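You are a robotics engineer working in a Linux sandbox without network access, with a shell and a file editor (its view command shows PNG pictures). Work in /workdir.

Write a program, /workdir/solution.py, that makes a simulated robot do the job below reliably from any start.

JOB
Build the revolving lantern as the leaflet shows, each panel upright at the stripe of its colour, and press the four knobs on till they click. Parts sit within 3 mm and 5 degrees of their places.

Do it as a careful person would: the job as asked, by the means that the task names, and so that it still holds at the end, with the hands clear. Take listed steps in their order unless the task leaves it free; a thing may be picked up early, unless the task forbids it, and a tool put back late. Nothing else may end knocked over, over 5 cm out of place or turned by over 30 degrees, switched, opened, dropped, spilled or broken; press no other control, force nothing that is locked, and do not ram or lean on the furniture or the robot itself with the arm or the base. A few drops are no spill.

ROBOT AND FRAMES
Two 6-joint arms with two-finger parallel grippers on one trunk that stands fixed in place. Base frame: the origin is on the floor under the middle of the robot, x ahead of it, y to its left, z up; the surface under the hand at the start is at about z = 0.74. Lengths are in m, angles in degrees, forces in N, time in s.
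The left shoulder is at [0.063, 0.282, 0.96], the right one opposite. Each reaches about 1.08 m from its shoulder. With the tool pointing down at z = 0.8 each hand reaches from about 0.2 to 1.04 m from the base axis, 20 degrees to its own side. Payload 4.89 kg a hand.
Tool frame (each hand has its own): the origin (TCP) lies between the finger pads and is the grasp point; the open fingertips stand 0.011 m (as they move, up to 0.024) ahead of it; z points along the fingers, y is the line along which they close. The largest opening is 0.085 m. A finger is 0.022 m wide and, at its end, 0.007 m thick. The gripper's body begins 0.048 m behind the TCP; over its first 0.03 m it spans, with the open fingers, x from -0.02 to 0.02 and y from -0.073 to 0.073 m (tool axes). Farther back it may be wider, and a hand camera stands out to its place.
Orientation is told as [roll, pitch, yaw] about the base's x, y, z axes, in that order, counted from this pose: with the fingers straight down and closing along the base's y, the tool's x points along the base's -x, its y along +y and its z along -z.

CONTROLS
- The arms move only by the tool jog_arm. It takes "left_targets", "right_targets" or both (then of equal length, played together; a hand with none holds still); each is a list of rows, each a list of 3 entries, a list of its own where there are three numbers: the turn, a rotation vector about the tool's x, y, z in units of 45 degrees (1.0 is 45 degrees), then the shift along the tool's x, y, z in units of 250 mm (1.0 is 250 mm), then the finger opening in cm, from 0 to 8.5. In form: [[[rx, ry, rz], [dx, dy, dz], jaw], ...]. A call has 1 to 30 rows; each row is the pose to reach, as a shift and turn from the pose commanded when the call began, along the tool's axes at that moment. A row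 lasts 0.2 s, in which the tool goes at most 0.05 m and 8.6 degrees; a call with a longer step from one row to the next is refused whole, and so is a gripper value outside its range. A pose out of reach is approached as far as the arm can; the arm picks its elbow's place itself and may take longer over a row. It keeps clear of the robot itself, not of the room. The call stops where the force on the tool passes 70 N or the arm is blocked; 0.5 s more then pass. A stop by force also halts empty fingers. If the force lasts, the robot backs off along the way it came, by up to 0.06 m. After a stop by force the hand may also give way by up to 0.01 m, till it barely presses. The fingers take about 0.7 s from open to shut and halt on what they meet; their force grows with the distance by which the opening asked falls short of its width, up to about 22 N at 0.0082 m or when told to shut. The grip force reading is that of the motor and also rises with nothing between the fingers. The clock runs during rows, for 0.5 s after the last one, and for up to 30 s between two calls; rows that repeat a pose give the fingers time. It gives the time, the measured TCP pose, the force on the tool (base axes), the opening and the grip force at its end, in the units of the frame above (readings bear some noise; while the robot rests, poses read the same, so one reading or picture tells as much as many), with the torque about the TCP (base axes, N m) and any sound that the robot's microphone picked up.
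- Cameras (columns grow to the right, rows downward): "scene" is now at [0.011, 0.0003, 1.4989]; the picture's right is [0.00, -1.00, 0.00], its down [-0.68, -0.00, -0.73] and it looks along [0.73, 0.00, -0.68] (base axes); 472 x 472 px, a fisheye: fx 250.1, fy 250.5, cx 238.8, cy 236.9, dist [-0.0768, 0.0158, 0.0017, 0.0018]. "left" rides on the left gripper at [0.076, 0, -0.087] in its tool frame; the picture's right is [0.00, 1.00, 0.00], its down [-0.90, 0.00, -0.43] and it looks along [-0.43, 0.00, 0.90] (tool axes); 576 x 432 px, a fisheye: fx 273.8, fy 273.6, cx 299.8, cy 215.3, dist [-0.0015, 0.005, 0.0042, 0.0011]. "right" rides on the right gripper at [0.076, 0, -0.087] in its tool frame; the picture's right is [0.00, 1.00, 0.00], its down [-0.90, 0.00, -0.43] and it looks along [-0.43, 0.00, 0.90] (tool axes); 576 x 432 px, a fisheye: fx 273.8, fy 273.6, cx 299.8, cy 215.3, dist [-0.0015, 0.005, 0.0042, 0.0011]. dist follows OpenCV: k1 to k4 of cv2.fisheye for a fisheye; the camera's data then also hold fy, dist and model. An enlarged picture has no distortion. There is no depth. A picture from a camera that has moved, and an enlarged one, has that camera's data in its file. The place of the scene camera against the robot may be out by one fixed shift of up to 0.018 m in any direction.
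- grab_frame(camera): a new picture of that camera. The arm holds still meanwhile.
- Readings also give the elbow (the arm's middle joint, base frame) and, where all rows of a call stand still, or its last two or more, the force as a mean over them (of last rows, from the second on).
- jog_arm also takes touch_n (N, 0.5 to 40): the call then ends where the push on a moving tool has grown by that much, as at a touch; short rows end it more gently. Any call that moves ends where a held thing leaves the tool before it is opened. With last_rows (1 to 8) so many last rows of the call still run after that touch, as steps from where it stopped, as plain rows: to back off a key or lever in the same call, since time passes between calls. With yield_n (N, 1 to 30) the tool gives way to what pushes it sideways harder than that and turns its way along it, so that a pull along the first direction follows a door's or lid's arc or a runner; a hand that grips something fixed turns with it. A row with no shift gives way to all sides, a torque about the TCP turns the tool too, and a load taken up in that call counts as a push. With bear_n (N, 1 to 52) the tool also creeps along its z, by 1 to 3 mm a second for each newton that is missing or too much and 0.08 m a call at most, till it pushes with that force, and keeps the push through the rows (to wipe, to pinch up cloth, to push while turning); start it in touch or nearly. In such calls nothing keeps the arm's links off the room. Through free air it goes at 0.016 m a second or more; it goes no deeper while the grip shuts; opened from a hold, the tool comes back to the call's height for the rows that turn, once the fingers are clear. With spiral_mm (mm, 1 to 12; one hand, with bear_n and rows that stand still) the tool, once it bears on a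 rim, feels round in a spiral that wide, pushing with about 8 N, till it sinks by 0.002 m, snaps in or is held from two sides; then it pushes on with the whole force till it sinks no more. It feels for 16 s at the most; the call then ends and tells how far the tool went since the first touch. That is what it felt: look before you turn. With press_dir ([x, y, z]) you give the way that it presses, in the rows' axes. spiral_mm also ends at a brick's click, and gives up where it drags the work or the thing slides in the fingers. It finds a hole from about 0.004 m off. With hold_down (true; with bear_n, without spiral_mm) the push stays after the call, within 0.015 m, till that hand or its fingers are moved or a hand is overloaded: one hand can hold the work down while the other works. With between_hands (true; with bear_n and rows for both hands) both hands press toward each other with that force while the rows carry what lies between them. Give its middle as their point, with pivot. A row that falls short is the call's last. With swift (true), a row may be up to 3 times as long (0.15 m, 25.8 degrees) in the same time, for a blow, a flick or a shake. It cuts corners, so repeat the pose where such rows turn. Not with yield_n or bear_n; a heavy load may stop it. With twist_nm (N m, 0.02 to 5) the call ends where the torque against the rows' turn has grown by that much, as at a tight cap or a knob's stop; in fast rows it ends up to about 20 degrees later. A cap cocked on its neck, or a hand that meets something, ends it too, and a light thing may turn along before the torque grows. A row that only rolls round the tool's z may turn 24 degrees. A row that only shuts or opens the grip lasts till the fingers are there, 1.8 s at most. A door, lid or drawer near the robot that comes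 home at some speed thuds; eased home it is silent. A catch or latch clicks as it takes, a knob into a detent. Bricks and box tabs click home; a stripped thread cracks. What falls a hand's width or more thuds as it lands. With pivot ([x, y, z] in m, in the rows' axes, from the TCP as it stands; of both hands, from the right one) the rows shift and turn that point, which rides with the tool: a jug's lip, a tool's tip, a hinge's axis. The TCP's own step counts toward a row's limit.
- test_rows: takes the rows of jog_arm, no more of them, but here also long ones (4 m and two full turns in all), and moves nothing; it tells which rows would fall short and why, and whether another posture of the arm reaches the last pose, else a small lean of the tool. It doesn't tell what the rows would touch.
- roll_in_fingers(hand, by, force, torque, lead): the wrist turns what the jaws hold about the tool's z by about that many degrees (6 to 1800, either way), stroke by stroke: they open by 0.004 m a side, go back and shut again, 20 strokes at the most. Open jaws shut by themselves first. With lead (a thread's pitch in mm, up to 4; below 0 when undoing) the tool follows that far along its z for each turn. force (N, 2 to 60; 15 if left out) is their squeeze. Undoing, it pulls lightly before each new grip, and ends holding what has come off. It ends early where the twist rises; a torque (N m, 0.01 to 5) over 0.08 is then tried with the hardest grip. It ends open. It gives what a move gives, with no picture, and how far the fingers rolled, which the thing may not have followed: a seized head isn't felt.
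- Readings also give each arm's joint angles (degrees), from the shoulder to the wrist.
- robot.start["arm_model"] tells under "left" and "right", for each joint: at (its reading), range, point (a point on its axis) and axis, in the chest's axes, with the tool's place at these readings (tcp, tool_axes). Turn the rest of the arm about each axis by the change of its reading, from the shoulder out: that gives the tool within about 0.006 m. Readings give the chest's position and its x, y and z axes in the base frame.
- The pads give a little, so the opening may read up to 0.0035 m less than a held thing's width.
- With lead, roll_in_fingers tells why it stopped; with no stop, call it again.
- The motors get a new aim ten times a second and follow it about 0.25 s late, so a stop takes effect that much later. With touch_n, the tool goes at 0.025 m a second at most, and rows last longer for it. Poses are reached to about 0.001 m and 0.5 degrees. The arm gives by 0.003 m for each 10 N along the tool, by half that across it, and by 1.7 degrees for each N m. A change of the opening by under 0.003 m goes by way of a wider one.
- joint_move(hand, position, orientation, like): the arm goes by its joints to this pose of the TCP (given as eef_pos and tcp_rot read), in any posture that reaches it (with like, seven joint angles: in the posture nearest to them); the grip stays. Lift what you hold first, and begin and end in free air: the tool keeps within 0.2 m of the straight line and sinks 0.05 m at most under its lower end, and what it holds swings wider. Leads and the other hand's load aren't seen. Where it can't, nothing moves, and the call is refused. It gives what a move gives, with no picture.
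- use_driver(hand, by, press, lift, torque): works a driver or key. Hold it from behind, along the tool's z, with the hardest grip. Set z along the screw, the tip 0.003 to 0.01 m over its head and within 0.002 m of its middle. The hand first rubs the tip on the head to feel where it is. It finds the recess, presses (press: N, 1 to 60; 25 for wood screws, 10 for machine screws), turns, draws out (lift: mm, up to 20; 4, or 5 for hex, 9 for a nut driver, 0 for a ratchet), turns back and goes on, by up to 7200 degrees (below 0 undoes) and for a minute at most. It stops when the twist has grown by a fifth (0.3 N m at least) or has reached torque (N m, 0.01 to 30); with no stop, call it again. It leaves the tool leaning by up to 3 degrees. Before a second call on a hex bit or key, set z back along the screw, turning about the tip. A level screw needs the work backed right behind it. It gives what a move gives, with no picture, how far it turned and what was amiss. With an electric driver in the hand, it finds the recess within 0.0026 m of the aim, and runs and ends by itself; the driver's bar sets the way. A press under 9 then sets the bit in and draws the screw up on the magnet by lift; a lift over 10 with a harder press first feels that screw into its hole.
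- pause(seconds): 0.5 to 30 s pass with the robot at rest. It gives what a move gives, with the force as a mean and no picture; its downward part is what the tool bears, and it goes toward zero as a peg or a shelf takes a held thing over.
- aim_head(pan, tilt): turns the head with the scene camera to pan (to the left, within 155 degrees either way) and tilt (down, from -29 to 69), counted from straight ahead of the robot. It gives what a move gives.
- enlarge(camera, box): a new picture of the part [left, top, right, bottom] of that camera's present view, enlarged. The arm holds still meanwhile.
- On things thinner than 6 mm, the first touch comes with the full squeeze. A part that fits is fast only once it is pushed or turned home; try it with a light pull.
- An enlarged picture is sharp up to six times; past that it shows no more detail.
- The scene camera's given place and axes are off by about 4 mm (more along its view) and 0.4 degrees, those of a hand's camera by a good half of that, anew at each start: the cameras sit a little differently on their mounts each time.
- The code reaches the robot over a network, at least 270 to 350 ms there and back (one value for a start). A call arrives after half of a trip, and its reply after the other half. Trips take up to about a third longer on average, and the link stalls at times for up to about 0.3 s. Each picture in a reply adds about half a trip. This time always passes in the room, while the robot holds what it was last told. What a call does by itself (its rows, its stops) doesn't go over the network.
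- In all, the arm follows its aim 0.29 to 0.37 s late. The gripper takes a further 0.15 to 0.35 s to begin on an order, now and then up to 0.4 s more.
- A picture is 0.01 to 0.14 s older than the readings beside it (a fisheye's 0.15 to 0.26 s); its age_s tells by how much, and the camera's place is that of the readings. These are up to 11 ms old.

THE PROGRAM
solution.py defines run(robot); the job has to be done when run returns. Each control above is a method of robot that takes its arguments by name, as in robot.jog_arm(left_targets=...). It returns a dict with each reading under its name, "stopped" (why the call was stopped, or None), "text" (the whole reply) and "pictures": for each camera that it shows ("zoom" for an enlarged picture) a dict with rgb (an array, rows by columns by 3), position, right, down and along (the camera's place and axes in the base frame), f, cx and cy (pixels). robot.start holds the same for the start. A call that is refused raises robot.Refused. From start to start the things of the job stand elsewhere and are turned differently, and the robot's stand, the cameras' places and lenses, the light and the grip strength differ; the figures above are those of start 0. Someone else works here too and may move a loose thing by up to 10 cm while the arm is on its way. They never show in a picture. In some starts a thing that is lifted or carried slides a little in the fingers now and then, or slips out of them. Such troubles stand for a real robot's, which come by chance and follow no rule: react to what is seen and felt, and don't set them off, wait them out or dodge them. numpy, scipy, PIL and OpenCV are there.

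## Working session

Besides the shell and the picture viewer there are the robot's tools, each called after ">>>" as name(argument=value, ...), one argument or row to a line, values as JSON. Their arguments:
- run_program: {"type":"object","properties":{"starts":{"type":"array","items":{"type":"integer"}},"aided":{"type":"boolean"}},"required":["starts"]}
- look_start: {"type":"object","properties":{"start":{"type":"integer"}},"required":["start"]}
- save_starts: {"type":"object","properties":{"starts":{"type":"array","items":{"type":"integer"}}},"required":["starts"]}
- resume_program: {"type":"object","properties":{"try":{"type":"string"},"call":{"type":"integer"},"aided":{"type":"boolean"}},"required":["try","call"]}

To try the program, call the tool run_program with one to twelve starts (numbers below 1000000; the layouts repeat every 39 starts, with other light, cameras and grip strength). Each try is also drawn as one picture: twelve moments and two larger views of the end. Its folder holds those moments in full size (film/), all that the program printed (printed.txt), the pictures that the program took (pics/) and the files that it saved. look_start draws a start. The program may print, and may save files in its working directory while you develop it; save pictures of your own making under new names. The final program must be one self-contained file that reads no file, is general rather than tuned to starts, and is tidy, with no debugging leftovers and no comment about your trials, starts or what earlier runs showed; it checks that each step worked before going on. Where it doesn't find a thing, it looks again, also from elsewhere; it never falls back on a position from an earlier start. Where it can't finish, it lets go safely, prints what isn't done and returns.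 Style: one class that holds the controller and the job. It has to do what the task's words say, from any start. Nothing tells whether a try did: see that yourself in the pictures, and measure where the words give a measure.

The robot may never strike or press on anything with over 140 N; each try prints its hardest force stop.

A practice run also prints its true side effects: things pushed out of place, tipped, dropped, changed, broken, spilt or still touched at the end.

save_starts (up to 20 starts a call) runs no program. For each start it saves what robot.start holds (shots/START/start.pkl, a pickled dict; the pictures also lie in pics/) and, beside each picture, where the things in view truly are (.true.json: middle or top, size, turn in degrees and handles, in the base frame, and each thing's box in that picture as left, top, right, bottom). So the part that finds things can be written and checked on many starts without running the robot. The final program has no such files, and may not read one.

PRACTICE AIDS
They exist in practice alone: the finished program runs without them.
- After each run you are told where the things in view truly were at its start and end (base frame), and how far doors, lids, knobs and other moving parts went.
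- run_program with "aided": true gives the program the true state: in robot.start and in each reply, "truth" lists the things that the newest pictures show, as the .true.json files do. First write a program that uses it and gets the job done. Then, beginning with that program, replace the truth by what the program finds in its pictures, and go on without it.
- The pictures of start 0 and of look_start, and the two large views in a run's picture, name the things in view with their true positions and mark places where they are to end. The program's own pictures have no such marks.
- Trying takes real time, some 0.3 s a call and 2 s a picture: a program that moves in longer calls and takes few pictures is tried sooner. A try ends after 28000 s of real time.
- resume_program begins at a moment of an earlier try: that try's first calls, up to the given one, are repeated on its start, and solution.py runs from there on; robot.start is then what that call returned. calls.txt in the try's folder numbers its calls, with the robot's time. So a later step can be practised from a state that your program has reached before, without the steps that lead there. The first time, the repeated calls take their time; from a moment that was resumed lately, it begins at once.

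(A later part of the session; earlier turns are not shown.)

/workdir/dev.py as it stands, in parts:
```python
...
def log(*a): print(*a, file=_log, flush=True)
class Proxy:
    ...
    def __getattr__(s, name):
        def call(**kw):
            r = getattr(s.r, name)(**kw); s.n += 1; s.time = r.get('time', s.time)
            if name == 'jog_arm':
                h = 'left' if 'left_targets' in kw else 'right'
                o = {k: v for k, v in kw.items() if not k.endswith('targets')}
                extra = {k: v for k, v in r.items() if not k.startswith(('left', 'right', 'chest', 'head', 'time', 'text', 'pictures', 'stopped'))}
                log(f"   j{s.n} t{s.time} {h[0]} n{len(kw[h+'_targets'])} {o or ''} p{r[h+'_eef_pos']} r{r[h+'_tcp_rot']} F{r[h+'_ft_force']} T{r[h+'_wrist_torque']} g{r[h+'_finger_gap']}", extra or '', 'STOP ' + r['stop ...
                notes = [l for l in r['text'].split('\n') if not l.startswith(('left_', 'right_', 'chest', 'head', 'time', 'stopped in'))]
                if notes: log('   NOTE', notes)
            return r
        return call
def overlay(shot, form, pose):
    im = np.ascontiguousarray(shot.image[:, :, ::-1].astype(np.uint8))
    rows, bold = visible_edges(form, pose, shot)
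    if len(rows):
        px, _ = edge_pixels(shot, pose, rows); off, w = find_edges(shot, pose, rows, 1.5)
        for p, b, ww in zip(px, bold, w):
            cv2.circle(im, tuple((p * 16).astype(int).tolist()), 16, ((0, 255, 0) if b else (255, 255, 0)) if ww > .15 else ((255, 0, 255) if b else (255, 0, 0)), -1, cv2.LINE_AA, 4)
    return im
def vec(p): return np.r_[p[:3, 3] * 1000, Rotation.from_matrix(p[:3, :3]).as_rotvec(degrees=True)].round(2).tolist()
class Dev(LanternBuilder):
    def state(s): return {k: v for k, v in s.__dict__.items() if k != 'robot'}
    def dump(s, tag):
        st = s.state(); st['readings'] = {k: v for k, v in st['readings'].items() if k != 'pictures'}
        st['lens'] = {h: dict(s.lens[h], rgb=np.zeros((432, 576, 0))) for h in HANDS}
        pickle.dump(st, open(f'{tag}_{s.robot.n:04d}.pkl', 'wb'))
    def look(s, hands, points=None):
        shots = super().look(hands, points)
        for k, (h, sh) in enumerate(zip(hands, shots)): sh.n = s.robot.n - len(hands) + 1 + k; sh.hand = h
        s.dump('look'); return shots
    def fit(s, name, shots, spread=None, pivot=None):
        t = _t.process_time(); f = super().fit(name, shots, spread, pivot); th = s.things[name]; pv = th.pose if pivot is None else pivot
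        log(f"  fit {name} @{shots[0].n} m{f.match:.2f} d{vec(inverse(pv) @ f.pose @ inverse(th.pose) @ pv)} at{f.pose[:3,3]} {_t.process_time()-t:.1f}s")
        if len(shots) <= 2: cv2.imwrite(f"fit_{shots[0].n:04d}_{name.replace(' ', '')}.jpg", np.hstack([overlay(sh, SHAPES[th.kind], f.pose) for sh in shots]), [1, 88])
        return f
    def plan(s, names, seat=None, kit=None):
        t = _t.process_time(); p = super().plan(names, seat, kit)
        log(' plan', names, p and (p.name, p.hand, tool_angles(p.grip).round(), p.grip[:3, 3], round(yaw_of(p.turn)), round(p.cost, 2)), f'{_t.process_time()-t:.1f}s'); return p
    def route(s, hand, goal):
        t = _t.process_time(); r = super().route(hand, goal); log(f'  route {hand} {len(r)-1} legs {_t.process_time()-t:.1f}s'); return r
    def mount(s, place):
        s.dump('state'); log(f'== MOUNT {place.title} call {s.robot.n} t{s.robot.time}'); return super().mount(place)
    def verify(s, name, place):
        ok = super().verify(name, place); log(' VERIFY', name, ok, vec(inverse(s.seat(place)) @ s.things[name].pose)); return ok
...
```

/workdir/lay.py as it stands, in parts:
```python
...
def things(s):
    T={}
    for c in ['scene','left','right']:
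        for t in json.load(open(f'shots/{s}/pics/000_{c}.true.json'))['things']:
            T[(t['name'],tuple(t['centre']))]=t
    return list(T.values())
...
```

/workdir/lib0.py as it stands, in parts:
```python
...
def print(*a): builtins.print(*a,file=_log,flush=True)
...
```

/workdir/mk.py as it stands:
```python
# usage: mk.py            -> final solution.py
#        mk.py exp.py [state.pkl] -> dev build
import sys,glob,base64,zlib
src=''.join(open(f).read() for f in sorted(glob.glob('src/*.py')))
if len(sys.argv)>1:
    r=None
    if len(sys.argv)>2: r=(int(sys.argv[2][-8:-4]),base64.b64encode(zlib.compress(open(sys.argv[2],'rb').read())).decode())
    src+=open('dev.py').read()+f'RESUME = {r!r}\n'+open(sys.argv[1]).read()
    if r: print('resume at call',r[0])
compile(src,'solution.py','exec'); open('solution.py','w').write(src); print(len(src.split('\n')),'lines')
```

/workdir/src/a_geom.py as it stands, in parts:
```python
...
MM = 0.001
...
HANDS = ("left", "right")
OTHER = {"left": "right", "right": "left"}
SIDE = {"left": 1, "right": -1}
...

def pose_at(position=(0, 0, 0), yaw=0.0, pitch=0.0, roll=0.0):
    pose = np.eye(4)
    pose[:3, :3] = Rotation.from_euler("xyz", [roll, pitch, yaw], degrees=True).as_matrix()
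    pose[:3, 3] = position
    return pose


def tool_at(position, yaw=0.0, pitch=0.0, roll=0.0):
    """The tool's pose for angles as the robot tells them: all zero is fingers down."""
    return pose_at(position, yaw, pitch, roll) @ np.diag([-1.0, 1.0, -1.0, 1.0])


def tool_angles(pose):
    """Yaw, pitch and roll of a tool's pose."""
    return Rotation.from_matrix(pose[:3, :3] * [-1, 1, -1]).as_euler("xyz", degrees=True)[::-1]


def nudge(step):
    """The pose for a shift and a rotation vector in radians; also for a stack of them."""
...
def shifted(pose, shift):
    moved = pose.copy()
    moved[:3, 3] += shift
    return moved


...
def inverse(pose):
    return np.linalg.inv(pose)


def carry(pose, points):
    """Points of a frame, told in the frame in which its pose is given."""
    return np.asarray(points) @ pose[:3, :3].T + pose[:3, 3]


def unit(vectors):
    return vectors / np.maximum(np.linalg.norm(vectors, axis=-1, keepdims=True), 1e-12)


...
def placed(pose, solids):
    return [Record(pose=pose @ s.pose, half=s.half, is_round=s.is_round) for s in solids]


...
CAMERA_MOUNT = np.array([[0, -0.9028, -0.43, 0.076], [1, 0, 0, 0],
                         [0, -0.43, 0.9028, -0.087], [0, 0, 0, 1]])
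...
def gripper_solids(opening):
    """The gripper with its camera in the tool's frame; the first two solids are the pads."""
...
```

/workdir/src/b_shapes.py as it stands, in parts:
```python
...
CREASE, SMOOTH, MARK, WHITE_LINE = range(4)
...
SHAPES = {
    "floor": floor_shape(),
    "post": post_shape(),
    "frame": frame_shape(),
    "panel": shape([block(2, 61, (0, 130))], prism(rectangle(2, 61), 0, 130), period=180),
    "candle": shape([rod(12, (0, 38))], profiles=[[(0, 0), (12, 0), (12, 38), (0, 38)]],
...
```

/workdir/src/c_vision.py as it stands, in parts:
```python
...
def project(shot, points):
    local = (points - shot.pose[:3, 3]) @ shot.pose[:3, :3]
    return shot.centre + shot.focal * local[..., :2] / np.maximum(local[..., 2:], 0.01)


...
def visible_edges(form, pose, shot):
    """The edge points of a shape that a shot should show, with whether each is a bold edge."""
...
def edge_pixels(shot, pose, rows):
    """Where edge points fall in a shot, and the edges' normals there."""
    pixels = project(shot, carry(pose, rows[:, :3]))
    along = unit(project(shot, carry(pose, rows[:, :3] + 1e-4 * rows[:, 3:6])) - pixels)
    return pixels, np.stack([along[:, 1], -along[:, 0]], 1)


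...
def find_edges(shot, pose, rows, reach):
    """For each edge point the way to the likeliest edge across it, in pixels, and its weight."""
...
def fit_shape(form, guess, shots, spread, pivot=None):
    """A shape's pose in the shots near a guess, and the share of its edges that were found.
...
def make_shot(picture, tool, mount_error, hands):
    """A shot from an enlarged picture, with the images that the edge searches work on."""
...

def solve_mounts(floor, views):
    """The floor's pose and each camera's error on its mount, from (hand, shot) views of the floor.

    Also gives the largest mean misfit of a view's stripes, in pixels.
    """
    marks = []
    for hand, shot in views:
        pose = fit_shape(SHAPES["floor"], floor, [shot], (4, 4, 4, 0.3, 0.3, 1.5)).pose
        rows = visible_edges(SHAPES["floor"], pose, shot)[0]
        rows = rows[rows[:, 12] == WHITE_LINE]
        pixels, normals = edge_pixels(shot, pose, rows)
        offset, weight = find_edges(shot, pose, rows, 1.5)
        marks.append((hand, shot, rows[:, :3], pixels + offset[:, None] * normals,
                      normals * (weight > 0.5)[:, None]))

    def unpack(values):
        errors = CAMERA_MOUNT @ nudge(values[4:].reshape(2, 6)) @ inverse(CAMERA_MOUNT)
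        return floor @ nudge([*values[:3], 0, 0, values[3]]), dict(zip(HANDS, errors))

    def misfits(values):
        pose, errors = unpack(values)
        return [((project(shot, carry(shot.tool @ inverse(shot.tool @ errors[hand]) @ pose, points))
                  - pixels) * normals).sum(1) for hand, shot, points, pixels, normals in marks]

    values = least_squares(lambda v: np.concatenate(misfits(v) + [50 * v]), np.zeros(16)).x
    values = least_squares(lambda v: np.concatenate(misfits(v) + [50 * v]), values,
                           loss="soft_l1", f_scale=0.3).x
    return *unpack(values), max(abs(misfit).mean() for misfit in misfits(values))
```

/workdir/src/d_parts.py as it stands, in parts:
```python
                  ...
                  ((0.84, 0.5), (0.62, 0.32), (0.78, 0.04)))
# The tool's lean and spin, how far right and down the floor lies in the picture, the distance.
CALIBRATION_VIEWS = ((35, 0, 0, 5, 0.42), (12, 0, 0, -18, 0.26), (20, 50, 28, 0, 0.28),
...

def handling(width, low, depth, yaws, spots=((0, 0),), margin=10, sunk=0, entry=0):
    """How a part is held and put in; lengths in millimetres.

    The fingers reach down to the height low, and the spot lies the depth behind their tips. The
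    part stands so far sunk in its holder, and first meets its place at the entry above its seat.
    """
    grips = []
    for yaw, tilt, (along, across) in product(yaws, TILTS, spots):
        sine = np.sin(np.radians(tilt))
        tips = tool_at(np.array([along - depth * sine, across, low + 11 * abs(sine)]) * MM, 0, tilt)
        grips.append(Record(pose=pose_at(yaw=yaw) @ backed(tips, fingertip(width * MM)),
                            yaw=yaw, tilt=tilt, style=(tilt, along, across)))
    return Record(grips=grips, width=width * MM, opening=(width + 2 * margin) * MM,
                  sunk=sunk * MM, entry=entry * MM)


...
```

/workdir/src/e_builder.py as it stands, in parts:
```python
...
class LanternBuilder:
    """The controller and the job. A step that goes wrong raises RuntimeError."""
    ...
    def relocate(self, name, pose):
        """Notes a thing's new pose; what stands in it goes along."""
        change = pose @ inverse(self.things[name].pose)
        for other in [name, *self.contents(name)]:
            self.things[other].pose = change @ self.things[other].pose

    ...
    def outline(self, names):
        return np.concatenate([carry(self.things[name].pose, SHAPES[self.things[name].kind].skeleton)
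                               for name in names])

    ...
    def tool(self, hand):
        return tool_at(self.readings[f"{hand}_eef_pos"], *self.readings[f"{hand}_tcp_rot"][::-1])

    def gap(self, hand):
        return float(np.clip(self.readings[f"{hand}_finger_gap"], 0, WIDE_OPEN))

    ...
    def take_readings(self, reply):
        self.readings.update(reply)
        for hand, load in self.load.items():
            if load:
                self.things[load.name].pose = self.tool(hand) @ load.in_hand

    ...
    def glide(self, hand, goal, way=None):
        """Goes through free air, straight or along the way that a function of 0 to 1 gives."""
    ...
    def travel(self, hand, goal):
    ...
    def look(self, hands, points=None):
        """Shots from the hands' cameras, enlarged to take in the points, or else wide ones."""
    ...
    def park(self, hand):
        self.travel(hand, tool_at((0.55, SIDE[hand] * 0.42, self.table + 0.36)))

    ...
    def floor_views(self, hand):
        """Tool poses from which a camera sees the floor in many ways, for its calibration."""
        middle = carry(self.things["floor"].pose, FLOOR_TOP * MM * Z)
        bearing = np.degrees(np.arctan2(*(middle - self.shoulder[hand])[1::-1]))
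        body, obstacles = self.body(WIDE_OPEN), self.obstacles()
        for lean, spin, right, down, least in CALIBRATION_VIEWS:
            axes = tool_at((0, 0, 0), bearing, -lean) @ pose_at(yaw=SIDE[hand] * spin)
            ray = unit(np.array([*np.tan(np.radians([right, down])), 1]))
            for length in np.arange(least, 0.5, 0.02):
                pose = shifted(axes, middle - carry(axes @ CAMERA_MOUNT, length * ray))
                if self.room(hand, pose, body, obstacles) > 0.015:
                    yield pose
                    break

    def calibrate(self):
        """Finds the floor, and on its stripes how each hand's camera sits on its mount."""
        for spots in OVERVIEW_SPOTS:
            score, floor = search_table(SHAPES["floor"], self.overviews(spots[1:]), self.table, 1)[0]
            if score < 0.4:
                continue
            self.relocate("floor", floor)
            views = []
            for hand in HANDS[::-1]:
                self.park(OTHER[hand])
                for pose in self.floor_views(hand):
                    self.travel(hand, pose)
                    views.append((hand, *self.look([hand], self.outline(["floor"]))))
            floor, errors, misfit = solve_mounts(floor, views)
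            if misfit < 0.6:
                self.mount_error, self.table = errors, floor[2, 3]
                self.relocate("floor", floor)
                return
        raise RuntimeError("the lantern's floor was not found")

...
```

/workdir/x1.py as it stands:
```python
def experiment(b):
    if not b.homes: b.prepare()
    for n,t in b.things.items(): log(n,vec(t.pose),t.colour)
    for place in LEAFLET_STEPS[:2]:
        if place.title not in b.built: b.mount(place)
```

```bash
cd /workdir; grep -v "^   j\|route" runs/011_start0/log.txt | cut -c1-200 | head -150
```

```text
   NOTE ["left joints allow a turn about the tool's z of: [170.0, -170.0]"]
   NOTE ["right joints allow a turn about the tool's z of: [190.0, -160.0]"]
   NOTE ["left joints allow a turn about the tool's z of: [190.0, -160.0]"]
   NOTE ["right joints allow a turn about the tool's z of: [190.0, -160.0]"]
   NOTE ["left joints allow a turn about the tool's z of: [160.0, -190.0]"]
   NOTE ["right joints allow a turn about the tool's z of: [160.0, -190.0]"]
   NOTE ["right joints allow a turn about the tool's z of: [180.0, -160.0]"]
   NOTE ["right joints allow a turn about the tool's z of: [240.0, -100.0]"]
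   NOTE ["right joints allow a turn about the tool's z of: [310.0, -40.0]"]
   NOTE ["right joints allow a turn about the tool's z of: [300.0, -40.0]"]
   NOTE ["right joints allow a turn about the tool's z of: [150.0, -200.0]"]
   NOTE ["right joints allow a turn about the tool's z of: [110.0, -230.0]"]
   NOTE ["right joints allow a turn about the tool's z of: [70.0, -280.0]"]
   NOTE ["right joints allow a turn about the tool's z of: [190.0, -160.0]"]
   NOTE ["left joints allow a turn about the tool's z of: [160.0, -180.0]"]
   NOTE ["left joints allow a turn about the tool's z of: [160.0, -180.0]"]
   NOTE ["left joints allow a turn about the tool's z of: [110.0, -230.0]"]
   NOTE ["left joints allow a turn about the tool's z of: [110.0, -230.0]"]
   NOTE ["left joints allow a turn about the tool's z of: [110.0, -230.0]"]
   NOTE ["left joints allow a turn about the tool's z of: [40.0, -300.0]"]
   NOTE ["left joints allow a turn about the tool's z of: [40.0, -300.0]"]
   NOTE ["left joints allow a turn about the tool's z of: [40.0, -300.0]"]
   NOTE ["left joints allow a turn about the tool's z of: [180.0, -170.0]"]
   NOTE ["left joints allow a turn about the tool's z of: [280.0, -70.0]"]
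CALIB [825.34, -20.06, 738.8, 0.0, 0.0, -0.01] {'left': [1.02, -1.68, 1.23, -0.35, -0.06, -0.07], 'right': [0.95, -1.24, 1.43, 0.02, -0.06, -0.01]} 0.980747392242897 9
   NOTE ["left joints allow a turn about the tool's z of: [280.0, -70.0]"]
   NOTE ["left joints allow a turn about the tool's z of: [170.0, -170.0]"]
   NOTE ["left joints allow a turn about the tool's z of: [190.0, -150.0]"]
   NOTE ["right joints allow a turn about the tool's z of: [190.0, -160.0]"]
   NOTE ["left joints allow a turn about the tool's z of: [160.0, -190.0]"]
   NOTE ["right joints allow a turn about the tool's z of: [170.0, -170.0]"]
   NOTE ["right joints allow a turn about the tool's z of: [150.0, -190.0]"]
   NOTE ["right joints allow a turn about the tool's z of: [180.0, -160.0]"]
   NOTE ["right joints allow a turn about the tool's z of: [240.0, -100.0]"]
   NOTE ["right joints allow a turn about the tool's z of: [310.0, -40.0]"]
   NOTE ["right joints allow a turn about the tool's z of: [310.0, -40.0]"]
   NOTE ["right joints allow a turn about the tool's z of: [150.0, -200.0]"]
   NOTE ["right joints allow a turn about the tool's z of: [110.0, -230.0]"]
   NOTE ["right joints allow a turn about the tool's z of: [70.0, -280.0]"]
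   NOTE ["right joints allow a turn about the tool's z of: [190.0, -160.0]"]
   NOTE ["left joints allow a turn about the tool's z of: [160.0, -180.0]"]
   NOTE ["left joints allow a turn about the tool's z of: [160.0, -180.0]"]
   NOTE ["left joints allow a turn about the tool's z of: [110.0, -230.0]"]
   NOTE ["left joints allow a turn about the tool's z of: [110.0, -230.0]"]
   NOTE ["left joints allow a turn about the tool's z of: [110.0, -230.0]"]
   NOTE ["left joints allow a turn about the tool's z of: [40.0, -300.0]"]
   NOTE ["left joints allow a turn about the tool's z of: [40.0, -300.0]"]
   NOTE ["left joints allow a turn about the tool's z of: [40.0, -300.0]"]
   NOTE ["left joints allow a turn about the tool's z of: [180.0, -170.0]"]
   NOTE ["left joints allow a turn about the tool's z of: [280.0, -70.0]"]
CALIB [825.29, -20.06, 738.94, 0.0, 0.0, -0.02] {'left': [1.76, -2.14, 1.0, -0.44, -0.13, -0.06], 'right': [1.2, -0.99, 1.44, 0.05, -0.08, -0.01]} 0.8026395743047886 9
   NOTE ["left joints allow a turn about the tool's z of: [280.0, -70.0]"]
   NOTE ["left joints allow a turn about the tool's z of: [170.0, -170.0]"]
   NOTE ["left joints allow a turn about the tool's z of: [190.0, -150.0]"]
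   NOTE ["right joints allow a turn about the tool's z of: [190.0, -160.0]"]
   NOTE ["left joints allow a turn about the tool's z of: [160.0, -190.0]"]
   NOTE ["right joints allow a turn about the tool's z of: [170.0, -170.0]"]
   NOTE ["right joints allow a turn about the tool's z of: [150.0, -190.0]"]
   NOTE ["right joints allow a turn about the tool's z of: [180.0, -160.0]"]
   NOTE ["right joints allow a turn about the tool's z of: [240.0, -100.0]"]
   NOTE ["right joints allow a turn about the tool's z of: [300.0, -40.0]"]
   NOTE ["right joints allow a turn about the tool's z of: [300.0, -40.0]"]
   NOTE ["right joints allow a turn about the tool's z of: [150.0, -200.0]"]
   NOTE ["right joints allow a turn about the tool's z of: [110.0, -230.0]"]
   NOTE ["right joints allow a turn about the tool's z of: [70.0, -280.0]"]
   NOTE ["right joints allow a turn about the tool's z of: [190.0, -160.0]"]
   NOTE ["left joints allow a turn about the tool's z of: [160.0, -180.0]"]
   NOTE ["left joints allow a turn about the tool's z of: [160.0, -180.0]"]
   NOTE ["left joints allow a turn about the tool's z of: [110.0, -230.0]"]
   NOTE ["left joints allow a turn about the tool's z of: [110.0, -230.0]"]
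   NOTE ["left joints allow a turn about the tool's z of: [110.0, -230.0]"]
   NOTE ["left joints allow a turn about the tool's z of: [40.0, -300.0]"]
   NOTE ["left joints allow a turn about the tool's z of: [40.0, -300.0]"]
   NOTE ["left joints allow a turn about the tool's z of: [40.0, -300.0]"]
   NOTE ["left joints allow a turn about the tool's z of: [180.0, -170.0]"]
   NOTE ["left joints allow a turn about the tool's z of: [280.0, -70.0]"]
CALIB [825.25, -20.09, 739.19, 0.0, 0.0, -0.02] {'left': [1.24, -1.43, 0.87, -0.34, -0.06, -0.08], 'right': [1.17, -0.92, 1.23, 0.06, -0.1, 0.0]} 0.660723716955109 9
Traceback (most recent call last):
  File "solution.py", line 1345, in run
    try: experiment(b)
         ~~~~~~~~~~^^^
  File "solution.py", line 1350, in experiment
    if not b.homes: b.prepare()
                    ~~~~~~~~~^^
  File "solution.py", line 1279, in prepare
    self.calibrate()
    ~~~~~~~~~~~~~~^^
  File "solution.py", line 1120, in calibrate
    raise RuntimeError("the lantern's floor was not found")
RuntimeError: the lantern's floor was not found
```

```bash
cd /workdir && sed -i "s/'left_', 'right_', 'chest'/'left', 'right', 'chest'/" dev.py && cat > off.py <<'E'
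import json,glob,time,sys,pickle,os
exec(''.join(open(f).read() for f in sorted(glob.glob('/workdir/src/*.py'))))
np.set_printoptions(precision=4,suppress=True,linewidth=170)
_d=open('/workdir/dev.py').read(); exec(_d[_d.index('def overlay'):_d.index('class Dev')])
def pic(f):
    d=json.load(open(f.replace('.png','.json'))); d['rgb']=cv2.imread(f)[:,:,::-1].copy(); return d
def builder(f):
    b=LanternBuilder.__new__(LanternBuilder); b.__dict__.update(pickle.load(open(f,'rb'))); return b
def looks(run): return sorted(glob.glob(f'runs/{run}/look_*.pkl'))
def load(run,n):
    """builder and shots of the look that contains call n"""
    f=[f for f in looks(run) if int(f[-8:-4])>=n][0]; b=builder(f); last=int(f[-8:-4])
    calls=[l.split() for l in open(f'runs/{run}/calls.txt')]; en=[int(c[0]) for c in calls if c[-1]=='enlarge']
    zs=sorted(glob.glob(f'runs/{run}/pics/*_zoom.json'),key=lambda z:int(os.path.basename(z).split('_')[0])); en=en[len(en)-len(zs):]
    shots=[]
    for k in ([last-1,last] if last-1 in en else [last]):
        p=pic(zs[en.index(k)].replace('.json','.png'))
        h=min(HANDS,key=lambda h:np.linalg.norm(b.tool(h)[:3,3]-p['position']))
        sol=placed(b.tool(h),gripper_solids(b.gap(h))[:-3])+placed(b.tool(OTHER[h]),gripper_solids(b.gap(OTHER[h])))
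        s=make_shot(p,b.tool(h),b.mount_error[h],sol); s.hand=h; s.n=k; s.picture=p; shots.append(s)
    return b,shots
def tile(ims,cols):
    ims=ims+[ims[0]*0]*(-len(ims)%cols); return np.vstack([np.hstack(ims[i:i+cols]) for i in range(0,len(ims),cols)])
E
cat > t7.py <<'E'
exec(open('off.py').read())
run='011_start0'; L=[int(f[-8:-4]) for f in looks(run)]; print(L)
ims=[]
for n in L[2:11]+L[15:24]:
    b,(s,)=load(run,n)
    f=fit_shape(SHAPES['floor'],b.things['floor'].pose,[s],(4,4,4,.3,.3,1.5))
    print(n,s.hand,round(f.match,2),vec(f.pose),s.picture.get('age_s'),round(s.focal))
    ims.append(cv2.resize(overlay(s,SHAPES['floor'],f.pose),(400,400)))
cv2.imwrite('pics/m.png',tile(ims[:9],3))
E
python t7.py; grep "^   j" runs/011_start0/log.txt | head -24 | cut -c1-100; sed -n 1,50p runs/011_start0/calls.txt | tr '\n' ';'
```

```text
[5, 10, 13, 16, 19, 24, 27, 31, 36, 41, 46, 50, 53, 58, 61, 64, 67, 70, 75, 78, 82, 87, 92, 97, 101, 104, 109, 112, 115, 118, 121, 126, 129, 133, 138, 143, 148]
13 right 0.99 [825.44, -20.62, 740.16, -0.02, 0.03, 0.0] 0.186 450
16 right 0.98 [825.28, -19.57, 740.6, -0.03, 0.06, -0.01] 0.179 575
19 right 0.97 [824.29, -19.46, 740.22, 0.08, -0.03, -0.01] 0.174 688
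24 right 0.97 [825.12, -21.48, 739.62, -0.11, -0.0, 0.02] 0.189 491
27 right 0.99 [824.06, -21.1, 739.42, 0.02, -0.02, 0.03] 0.169 772
31 left 0.99 [824.17, -19.93, 739.92, 0.1, 0.16, -0.08] 0.212 442
36 left 0.96 [825.11, -19.16, 738.96, 0.27, -0.04, -0.02] 0.232 747
41 left 0.99 [825.79, -18.75, 739.18, 0.12, -0.13, 0.03] 0.219 697
46 left 0.98 [826.1, -20.9, 740.36, -0.12, -0.09, -0.17] 0.238 764
64 right 0.99 [825.79, -20.68, 740.14, -0.02, -0.0, -0.01] 0.187 450
67 right 0.96 [825.1, -19.63, 740.37, -0.02, 0.07, -0.02] 0.175 579
70 right 0.97 [824.18, -19.35, 740.27, 0.09, -0.04, -0.02] 0.163 692
75 right 0.98 [824.94, -21.65, 739.45, -0.09, 0.0, 0.02] 0.164 493
78 right 0.99 [823.94, -20.97, 739.54, 0.02, -0.03, 0.03] 0.178 772
82 left 0.99 [824.05, -20.37, 739.92, 0.11, 0.15, -0.07] 0.221 444
87 left 0.95 [824.94, -19.11, 738.89, 0.27, -0.04, 0.01] 0.214 745
92 left 0.99 [825.79, -18.63, 738.91, 0.13, -0.15, 0.03] 0.211 697
97 left 0.98 [826.17, -21.01, 740.59, -0.11, -0.09, -0.16] 0.207 770
   j1 t1.1 l n1  p[0.539, 0.2973, 1.0383] r[0.0, 0.0, 0.0] F[-0.4, -1.1, -0.2] T[0.04, -0.01, 0.02] 
   j2 t4.8 r n12  p[0.5496, -0.4192, 1.0993] r[0.0, 0.0, 0.0] F[-0.6, -0.5, 0.3] T[-0.03, -0.03, 0.0
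   j3 t8.9 l n14  p[0.7405, 0.1203, 1.1382] r[0.2, -7.7, 0.2] F[0.0, -1.3, -0.5] T[-0.01, 0.01, 0.03
   j6 t12.3 r n1  p[0.5496, -0.4192, 1.0993] r[0.0, 0.0, 0.0] F[-0.3, 0.4, -0.7] T[0.01, 0.0, 0.0] g
   j7 t17.0 l n17  p[0.5502, 0.4202, 1.1005] r[-0.1, -0.2, -0.1] F[-0.1, -0.2, 0.8] T[0.01, 0.02, 0.
   j8 t21.8 r n17  p[0.7395, -0.1198, 1.1412] r[0.1, -7.8, -0.2] F[0.5, 0.3, -0.8] T[0.01, 0.01, -0.
   j11 t29.3 r n11  p[0.8249, -0.0231, 0.9652] r[0.2, -11.9, 27.4] F[0.6, -0.2, -1.0] T[0.02, 0.03, 
   j14 t35.5 r n14  p[0.9098, -0.1403, 0.9732] r[-15.9, -12.9, 79.2] F[1.2, 0.3, 0.1] T[0.0, 0.02, 0
   j17 t42.5 r n17  p[0.8589, -0.1503, 0.9759] r[-22.9, 10.4, 140.6] F[-0.4, 0.1, 0.0] T[0.0, 0.01, 
   j20 t46.8 r n3  p[0.8588, -0.1507, 0.9893] r[-22.8, 10.4, 140.6] F[0.0, -0.2, 0.3] T[-0.04, -0.01
   j21 t53.8 r n30  p[0.7828, 0.073, 0.9832] r[13.4, -7.9, -1.7] F[0.3, -0.2, 0.5] T[-0.01, -0.01, 0
   j22 t57.4 r n13  p[0.7653, 0.1255, 0.9832] r[22.0, -12.2, -34.9] F[0.5, -0.5, 0.4] T[0.01, 0.01, 
   j25 t63.9 r n15  p[0.733, -0.0668, 0.9918] r[22.9, 10.2, -85.2] F[0.1, -0.1, -0.4] T[-0.01, 0.02,
   j28 t72.0 r n23  p[0.5486, -0.4195, 1.1003] r[0.1, 0.1, -0.1] F[-0.6, -0.1, -0.1] T[0.04, -0.01, 
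   j29 t78.3 l n24  p[0.8242, -0.0221, 0.9649] r[0.0, -12.1, -30.2] F[0.1, 0.1, 0.2] T[0.01, 0.01, -
   j32 t82.5 l n3  p[0.8243, -0.0218, 0.9834] r[0.0, -12.2, -30.2] F[0.3, 0.1, -0.9] T[-0.01, -0.01,
   j33 t86.3 l n14  p[0.5393, 0.0707, 0.9845] r[15.5, -12.6, -81.8] F[0.0, -0.1, 0.4] T[-0.02, -0.01
   j34 t88.1 l n4  p[0.5387, 0.0708, 0.9429] r[15.5, -12.6, -81.8] F[-0.2, 0.5, -0.9] T[0.0, -0.02, 
   j37 t92.6 l n4  p[0.5383, 0.0699, 0.9899] r[15.5, -12.6, -81.8] F[0.2, -0.2, -0.4] T[-0.02, 0.0, 
   j38 t97.0 l n17  p[0.864, 0.1057, 0.9905] r[22.9, 10.2, -142.8] F[-0.4, -0.7, -0.3] T[-0.04, -0.0
   j39 t98.5 l n3  p[0.8651, 0.1057, 0.9763] r[23.0, 10.2, -142.8] F[0.3, -0.6, -0.4] T[0.0, 0.02, -
   j42 t103.1 l n3  p[0.8648, 0.1048, 0.9909] r[22.9, 10.2, -142.8] F[-0.3, 0.2, -0.4] T[0.04, -0.04
   j43 t110.1 l n30  p[0.7887, 0.0592, 0.9915] r[-4.1, 10.4, -10.4] F[-0.6, -0.9, -0.5] T[-0.03, -0.
   j44 t116.1 l n25  p[0.7363, 0.026, 0.9906] r[-23.2, 10.1, 82.7] F[0.6, -0.3, 0.9] T[-0.01, -0.01,
1 1.1 s jog_arm;2 4.8 s jog_arm;3 8.9 s jog_arm;4 10.2 s pause;5 10.6 s enlarge;6 12.3 s jog_arm;7 17.0 s jog_arm;8 21.8 s jog_arm;9 23.2 s pause;10 23.6 s enlarge;11 29.3 s jog_arm;12 30.6 s pause;13 31.0 s enlarge;14 35.5 s jog_arm;15 36.9 s pause;16 37.2 s enlarge;17 42.5 s jog_arm;18 43.9 s pause;19 44.2 s enlarge;20 46.8 s jog_arm;21 53.8 s jog_arm;22 57.4 s jog_arm;23 58.7 s pause;24 59.1 s enlarge;25 63.9 s jog_arm;26 65.2 s pause;27 65.5 s enlarge;28 72.0 s jog_arm;29 78.3 s jog_arm;30 79.7 s pause;31 80.1 s enlarge;32 82.5 s jog_arm;33 86.3 s jog_arm;34 88.1 s jog_arm;35 89.5 s pause;36 89.8 s enlarge;37 92.6 s jog_arm;38 97.0 s jog_arm;39 98.5 s jog_arm;40 99.9 s pause;41 100.3 s enlarge;42 103.1 s jog_arm;43 110.1 s jog_arm;44 116.1 s jog_arm;45 117.4 s pause;46 117.8 s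 enlarge;47 123.3 s jog_arm;48 129.2 s jog_arm;49 130.6 s pause;50 130.9 s enlarge;
```

View /workdir/pics/m.png

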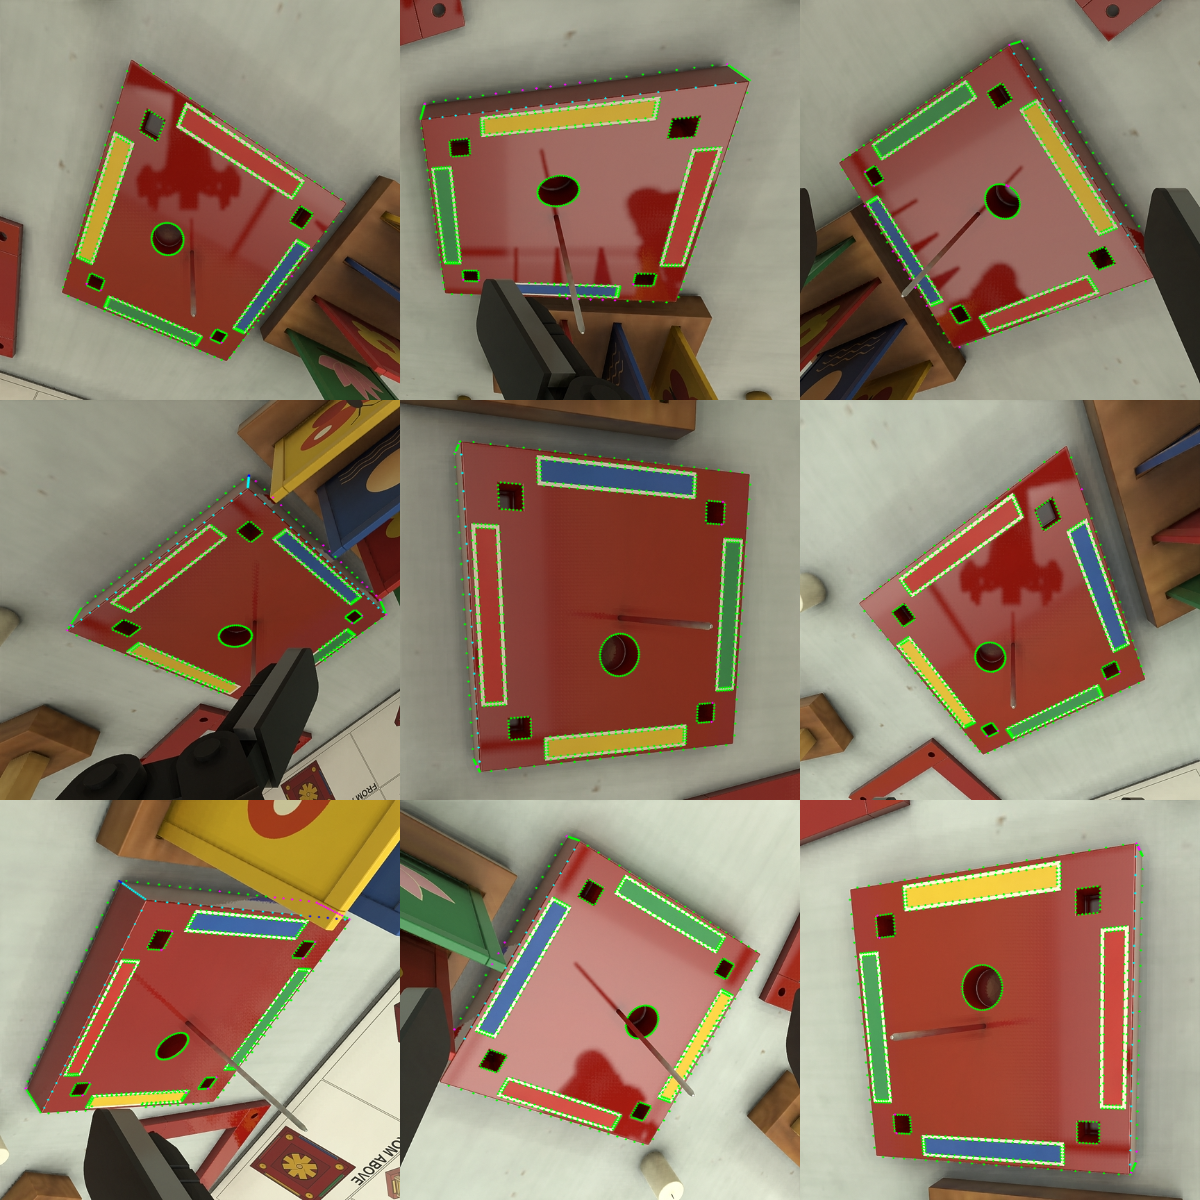

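```bash
cd /workdir && cat > x2.py <<'E'
def experiment(b):
    h='right'; rng=np.random.default_rng(1); F=pose_at((.825,-.02,.74)); b.relocate('floor',F); b.park('left')
    P=tool_at((.80,-.04,.97),10,-15); b.travel(h,P); b.take_readings(b.robot.pause(seconds=2)); b.aim[h]=cmd=P=b.tool(h)
    for k in range(22):
        big=k>=14
        goal=shifted(P,rng.uniform(-3,3,3)*MM)
        if big:
            b.glide(h,shifted(P,rng.uniform(-.08,.08,3)*[1,1,0]+[-.05,0,.05])); b.aim[h]=far=None or b.aim[h]
        b.glide(h,goal)
        if not big: b.aim[h]=goal
        r0=b.tool(h)
        for rep in range(2 if k%2 else 1):
            s,=b.look([h],b.outline(['floor'])); f=fit_shape(SHAPES['floor'],F,[s],(2,2,2,0,0,1))
            log('R',k,rep,'read-cmd',np.array(vec(b.tool(h)@inverse(goal)@pose_at(goal[:3,3])))[:3]-goal[:3,3]*1000,'since jog',(b.tool(h)-r0)[:3,3]*1000,'floor',(f.pose-F)[:3,3].round(5)*1000,'rot',np.round(tool_angles(b.tool(h)),1),'cam',((inverse(b.tool(h))@s.pose)[:3,3]*1000).round(2))
E
python mk.py x2.py
```

```text
1363 lines
```

>>> run_program(
  starts=[0],
)

```text
start 0: the program ran to its end; ended at 145 s after 99 calls; force stops 0; side effects: none; picture: runs/012_start0/film.png
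truly, at the start (base frame, m): stub candle middle [0.705, -0.151, 0.759], turned 117.0 degrees; picture drum middle [1.027, 0.469, 0.784], turned 104.0 degrees; grooved post middle [0.799, -0.258, 0.836], turned -105.0 degrees; grooved post middle [0.785, -0.308, 0.836], turned -105.0 degrees; grooved post middle [0.771, -0.358, 0.836], turned -105.0 degrees; grooved post middle [0.757, -0.408, 0.836], turned -105.0 degrees; red blossom panel middle [0.808, 0.167, 0.813], turned -90.0 degrees; yellow butterfly panel middle [0.724, 0.166, 0.813], turned -90.0 degrees; green lotus panel middle [0.85, 0.167, 0.813], turned -90.0 degrees; blue moon panel middle [0.766, 0.167, 0.813], turned -90.0 degrees; top frame middle [0.969, -0.231, 0.744], turned -84.0 degrees; corner knob middle [0.632, 0.235, 0.752], turned 111.0 degrees; corner knob middle [0.683, 0.429, 0.752], turned -81.0 degrees; corner knob middle [0.914, 0.31, 0.752], turned 56.0 degrees; corner knob middle [0.712, 0.293, 0.752], turned 76.0 degrees; post block middle [0.778, -0.333, 0.755], turned -105.0 degrees
truly, at the end (base frame, m): stub candle middle [0.705, -0.151, 0.759], turned 117.0 degrees; picture drum middle [1.027, 0.469, 0.784], turned 104.0 degrees; grooved post middle [0.799, -0.258, 0.836], turned -105.0 degrees; grooved post middle [0.785, -0.308, 0.836], turned -105.0 degrees; grooved post middle [0.771, -0.358, 0.836], turned -105.0 degrees; grooved post middle [0.757, -0.408, 0.836], turned -105.0 degrees; red blossom panel middle [0.808, 0.167, 0.813], turned -90.0 degrees; yellow butterfly panel middle [0.724, 0.166, 0.813], turned -90.0 degrees; green lotus panel middle [0.85, 0.167, 0.813], turned -90.0 degrees; blue moon panel middle [0.766, 0.167, 0.813], turned -90.0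 degrees; top frame middle [0.969, -0.231, 0.744], turned -84.0 degrees; corner knob middle [0.632, 0.235, 0.752], turned 111.0 degrees; corner knob middle [0.683, 0.429, 0.752], turned -81.0 degrees; corner knob middle [0.914, 0.31, 0.752], turned 56.0 degrees; corner knob middle [0.712, 0.293, 0.752], turned 76.0 degrees; lantern floor middle [0.825, -0.02, 0.808], turned -90.0 degrees
```

```bash
cd /workdir; grep "^R\|Error" runs/012_start0/log.txt | cut -c1-200
```

```text
R 0 0 read-cmd [0.0291 0.2972 0.035 ] since jog [ 0.  -0.1  0. ] floor [ 0.41 -1.15  0.38] rot [ 10.  -15.   -0.1] cam [ 76.33  -0.73 -87.44]
R 1 0 read-cmd [0.1081 0.429  0.76  ] since jog [ 0.   0.  -0.1] floor [ 0.58 -0.93  0.31] rot [ 10.  -15.   -0.1] cam [ 76.1   -0.78 -87.17]
R 1 1 read-cmd [0.1081 0.429  0.76  ] since jog [ 0.   0.  -0.1] floor [ 0.58 -0.93  0.3 ] rot [ 10.  -15.   -0.1] cam [ 76.1   -0.78 -87.17]
R 2 0 read-cmd [ 0.8338 -0.3552  0.9024] since jog [ 0.   0.  -0.1] floor [ 0.4  -0.96  0.24] rot [ 10.  -15.   -0.1] cam [ 76.23  -0.55 -87.3 ]
R 3 0 read-cmd [ 0.4346  0.3789 -0.1289] since jog [0. 0. 0.] floor [ 0.53 -0.75  0.22] rot [ 10.  -15.   -0.1] cam [ 76.03  -0.39 -87.15]
R 3 1 read-cmd [ 0.4346  0.3789 -0.1289] since jog [0. 0. 0.] floor [ 0.53 -0.75  0.22] rot [ 10.  -15.   -0.1] cam [ 76.03  -0.39 -87.15]
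R 4 0 read-cmd [ 0.6216 -0.9306  0.2808] since jog [0. 0. 0.] floor [ 0.69 -0.83  0.22] rot [ 10.  -15.   -0.1] cam [ 75.94  -0.4  -87.12]
R 5 0 read-cmd [ 0.579  -0.6043  0.3813] since jog [-0.1 -0.1  0. ] floor [ 0.61 -0.68  0.39] rot [ 10.  -15.   -0.1] cam [ 75.79  -0.42 -87.29]
R 5 1 read-cmd [ 0.579  -0.5043  0.3813] since jog [-0.1  0.   0. ] floor [ 0.63 -0.73  0.39] rot [ 10.  -15.   -0.1] cam [ 75.81  -0.52 -87.29]
R 6 0 read-cmd [ 1.4793 -0.2739  1.0978] since jog [0.  0.  0.1] floor [ 0.44 -0.78  0.28] rot [ 10.  -15.   -0.1] cam [ 76.31  -0.43 -87.33]
R 7 0 read-cmd [ 0.9175 -0.8111  0.6156] since jog [0.  0.  0.1] floor [ 0.41 -0.74  0.3 ] rot [ 10.  -15.   -0.1] cam [ 76.29  -0.33 -87.32]
R 7 1 read-cmd [ 0.9175 -0.8111  0.5156] since jog [0. 0. 0.] floor [ 0.4  -0.73  0.31] rot [ 10.  -15.   -0.1] cam [ 76.27  -0.33 -87.42]
R 8 0 read-cmd [ 0.1301 -1.1487  1.3526] since jog [0. 0. 0.] floor [ 0.45 -0.8   0.24] rot [ 10.  -15.   -0.1] cam [ 76.41  -0.32 -87.25]
R 9 0 read-cmd [-0.0613 -0.6639  0.5804] since jog [0.  0.1 0. ] floor [ 0.53 -0.9   0.21] rot [ 10.  -15.   -0.1] cam [ 76.15  -0.47 -87.18]
R 9 1 read-cmd [-0.0613 -0.6639  0.5804] since jog [0.  0.1 0. ] floor [ 0.54 -0.91  0.21] rot [ 10.  -15.   -0.1] cam [ 76.15  -0.47 -87.18]
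R 10 0 read-cmd [ 0.4036 -1.0952  0.6591] since jog [0.  0.1 0. ] floor [ 0.49 -0.82  0.23] rot [ 10.  -15.   -0.1] cam [ 76.35  -0.53 -87.23]
R 11 0 read-cmd [ 0.9399 -0.978   0.0962] since jog [0.1 0.1 0.1] floor [ 0.58 -0.9   0.23] rot [ 10.  -15.   -0.1] cam [ 76.17  -0.76 -87.29]
R 11 1 read-cmd [ 0.8399 -0.978   0.0962] since jog [0.  0.1 0.1] floor [ 0.57 -0.92  0.21] rot [ 10.  -15.   -0.1] cam [ 76.08  -0.78 -87.26]
R 12 0 read-cmd [ 0.6624 -0.5715  0.544 ] since jog [ 0.  -0.1  0. ] floor [ 0.43 -0.65  0.2 ] rot [ 10.  -15.   -0.1] cam [ 76.24  -0.45 -87.2 ]
R 13 0 read-cmd [ 0.4259 -0.548  -0.0158] since jog [0.  0.1 0. ] floor [ 0.58 -0.96  0.22] rot [ 10.  -15.   -0.1] cam [ 75.96  -0.7  -87.23]
R 13 1 read-cmd [ 0.4259 -0.548  -0.0158] since jog [0.  0.1 0. ] floor [ 0.57 -0.97  0.21] rot [ 10.  -15.   -0.1] cam [ 75.96  -0.7  -87.23]
R 14 0 read-cmd [ 0.2424 -0.7606 -0.5393] since jog [-0.1  0.   0.1] floor [ 0.48 -1.11  0.03] rot [ 10.  -15.   -0.1] cam [ 76.16  -0.57 -87.18]
R 15 0 read-cmd [0.0125 0.7822 0.8003] since jog [ 0.  -0.1  0.1] floor [ 0.5 -0.7  0.3] rot [ 10.  -15.   -0.1] cam [ 76.04  -0.58 -87.25]
R 15 1 read-cmd [0.0125 0.7822 0.8003] since jog [ 0.  -0.1  0.1] floor [ 0.49 -0.71  0.3 ] rot [ 10.  -15.   -0.1] cam [ 76.04  -0.58 -87.25]
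R 16 0 read-cmd [ 0.5521 -0.5893  0.6686] since jog [0.  0.1 0. ] floor [ 0.43 -0.82  0.16] rot [ 10.  -15.   -0.1] cam [ 76.65  -0.38 -87.21]
R 17 0 read-cmd [-0.1443  0.2574  1.9257] since jog [0.  0.1 0. ] floor [ 0.38 -0.85  0.19] rot [ 10.  -15.   -0.1] cam [ 76.52  -0.61 -87.07]
R 17 1 read-cmd [-0.2443  0.2574  1.8257] since jog [-0.1  0.1 -0.1] floor [ 0.38 -0.86  0.18] rot [ 10.  -15.   -0.1] cam [ 76.4   -0.63 -87.14]
R 18 0 read-cmd [ 1.4087 -0.436  -1.0303] since jog [ 0.  -0.1  0.2] floor [ 0.43 -0.88  0.25] rot [ 10.  -15.   -0.1] cam [ 76.27  -0.65 -87.21]
R 19 0 read-cmd [-0.7683  0.7637  0.063 ] since jog [-0.1  0.1  0.1] floor [ 0.49 -0.91  0.13] rot [ 10.  -15.   -0.1] cam [ 76.24  -0.56 -86.89]
R 19 1 read-cmd [-0.7683  0.7637  0.063 ] since jog [-0.1  0.1  0.1] floor [ 0.48 -0.8   0.14] rot [ 10.  -15.   -0.1] cam [ 76.22  -0.47 -86.89]
R 20 0 read-cmd [-0.061  -0.9131  0.4379] since jog [-0.1  0.1  0.1] floor [ 0.63 -0.9   0.43] rot [ 10.  -15.   -0.1] cam [ 76.02  -0.58 -87.35]
R 21 0 read-cmd [ 0.7124  1.7237 -1.4529] since jog [0.  0.  0.1] floor [ 0.47 -0.89  0.12] rot [ 10.  -15.   -0.1] cam [ 76.14  -0.57 -87.28]
R 21 1 read-cmd [ 0.7124  1.7237 -1.4529] since jog [0.  0.  0.1] floor [ 0.47 -0.88  0.12] rot [ 10.  -15.   -0.1] cam [ 76.14  -0.57 -87.28]
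```

```bash
cd /workdir
python - <<'E'
s=open('src/c_vision.py').read()
s=s[:s.index('def solve_mounts')]+'''def solve_mounts(floor, views):
    """The floor's pose and each camera's error on its mount, from (hand, shot) views of the floor.

    Each view may be a little out of its given place; also gives by how much the worst one is.
    """
    marks = []
    for hand, shot in views:
        pose = fit_shape(SHAPES["floor"], floor, [shot], (4, 4, 4, 0.3, 0.3, 1.5)).pose
        rows = visible_edges(SHAPES["floor"], pose, shot)[0]
        rows = rows[rows[:, 12] == WHITE_LINE]
        pixels, normals = edge_pixels(shot, pose, rows)
        offset, weight = find_edges(shot, pose, rows, 1.5)
        marks.append((rows[:, :3], pixels + offset[:, None] * normals,
                      normals * ((weight > 0.5) & (abs(offset) < 0.8))[:, None]))
    doubt = np.r_[[0.01] * 4, ([0.002] * 3 + [0.004] * 3) * 2, [0.00013] * 3 * len(views)]

    def unpack(scaled):
        values = scaled * doubt
        errors = CAMERA_MOUNT @ nudge(values[4:16].reshape(2, 6)) @ inverse(CAMERA_MOUNT)
        return (floor @ nudge([*values[:3], 0, 0, values[3]]), dict(zip(HANDS, errors)),
                values[16:].reshape(-1, 3))

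    def misfits(scaled):
        pose, errors, shifts = unpack(scaled)
        parts = [scaled]
        for (hand, shot), (points, pixels, normals), shift in zip(views, marks, shifts):
            seen = shot.tool @ inverse(shot.tool @ errors[hand]) @ shifted(pose, shift)
            parts.append(((project(shot, carry(seen, points)) - pixels) * normals).sum(1))
        return np.concatenate(parts)

    pose, errors, shifts = unpack(least_squares(misfits, np.zeros(len(doubt))).x)
    return pose, errors, abs(shifts).max()
'''
open('src/c_vision.py','w').write(s)
s=open('src/e_builder.py').read()
s=s.replace("if misfit < 0.6:","if misfit < 0.0008:")
open('src/e_builder.py','w').write(s)
s=open('src/d_parts.py').read()
s=s[:s.index('# The tool\'s lean')]+'''# The tool's bearing, lean and spin, how far right and down the floor is in the picture, the range.
CALIBRATION_VIEWS = ((12, 25, 0, 0, 8, 0.44), (0, 12, 0, 0, -18, 0.26), (0, 20, 50, -20, 0, 0.26),
                     (0, 25, 115, 0, 12, 0.26), (0, 20, -50, 20, 5, 0.26),
                     (0, 25, -115, 0, -12, 0.26), (-25, 25, 0, 0, 5, 0.42))
'''+s[s.index('\n\ndef handling'):]
open('src/d_parts.py','w').write(s)
s=open('src/e_builder.py').read()
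s=s.replace('''        for lean, spin, right, down, least in CALIBRATION_VIEWS:
            axes = tool_at((0, 0, 0), bearing, -lean) @ pose_at(yaw=SIDE[hand] * spin)
            ray = unit(np.array([*np.tan(np.radians([right, down])), 1]))
''','''        side = SIDE[hand]
        for swing, lean, spin, right, down, least in CALIBRATION_VIEWS:
            axes = tool_at((0, 0, 0), bearing - side * swing, -lean) @ pose_at(yaw=side * spin)
            ray = unit(np.array([*np.tan(np.radians([side * right, down])), 1]))
''')
open('src/e_builder.py','w').write(s)
E
cat > t7.py <<'E'
exec(open('off.py').read())
run='011_start0'; L=[int(f[-8:-4]) for f in looks(run)]
for R in (L[2:11],L[15:24],L[28:37]):
    V=[load(run,n) for n in R]; t=time.time()
    r=solve_mounts(V[0][0].things['floor'].pose,[(s[0].hand,s[0]) for b,s in V])
    print(vec(r[0]), {h: vec(inverse(CAMERA_MOUNT) @ e @ CAMERA_MOUNT) for h, e in r[1].items()}, r[2],time.time()-t)
b=V[0][0]
F=pickle.load(open('floors.pkl','rb'))
for k in (0,2,3,7,16):
    b.relocate('floor',pose_at([*F[k][:2],.74]))
    print(k,[[round(p[2,3],2) for p in b.floor_views(h)] for h in HANDS])
E
python t7.py
```

```text
[825.34, -20.04, 738.99, 0.0, 0.0, -0.0] {'left': [0.72, -1.14, 1.19, -0.28, 0.01, -0.06], 'right': [0.51, -1.31, 1.11, -0.02, 0.02, 0.02]} 0.000538304270714649 5.007960319519043
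[825.31, -20.07, 738.96, 0.0, 0.0, -0.02] {'left': [1.05, -1.33, 1.19, -0.31, -0.01, -0.04], 'right': [0.64, -1.38, 1.14, -0.03, 0.01, 0.03]} 0.00044577464805360103 4.989000082015991
[825.29, -20.1, 739.09, 0.0, 0.0, 0.0] {'left': [0.84, -1.02, 1.07, -0.27, 0.01, -0.07], 'right': [0.47, -1.36, 1.02, -0.02, 0.02, 0.01]} 0.0004206501826217006 4.501782655715942
0 [[np.float64(0.96), np.float64(0.96), np.float64(0.98), np.float64(0.98), np.float64(0.97), np.float64(0.99), np.float64(0.96)], [np.float64(0.96), np.float64(0.96), np.float64(0.98), np.float64(0.98), np.float64(0.97), np.float64(0.99), np.float64(0.96)]]
2 [[np.float64(0.96), np.float64(0.98), np.float64(0.98), np.float64(0.97), np.float64(0.99), np.float64(0.96)], [np.float64(0.96), np.float64(0.96), np.float64(0.98), np.float64(0.98), np.float64(0.97), np.float64(0.99), np.float64(0.96)]]
3 [[np.float64(0.96), np.float64(0.96), np.float64(0.98), np.float64(0.98), np.float64(0.97), np.float64(0.99), np.float64(0.96)], [np.float64(0.96), np.float64(0.98), np.float64(0.98), np.float64(0.97), np.float64(0.99), np.float64(0.96)]]
7 [[np.float64(0.96), np.float64(0.98), np.float64(0.98), np.float64(0.97), np.float64(0.99), np.float64(0.96)], [np.float64(0.96), np.float64(0.96), np.float64(0.98), np.float64(0.98), np.float64(0.97), np.float64(0.99), np.float64(0.96)]]
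16 [[np.float64(0.96), np.float64(0.96), np.float64(0.98), np.float64(0.98), np.float64(0.97), np.float64(0.99), np.float64(0.96)], [np.float64(0.96), np.float64(0.96), np.float64(0.98), np.float64(0.98), np.float64(0.97), np.float64(0.99), np.float64(0.96)]]
```

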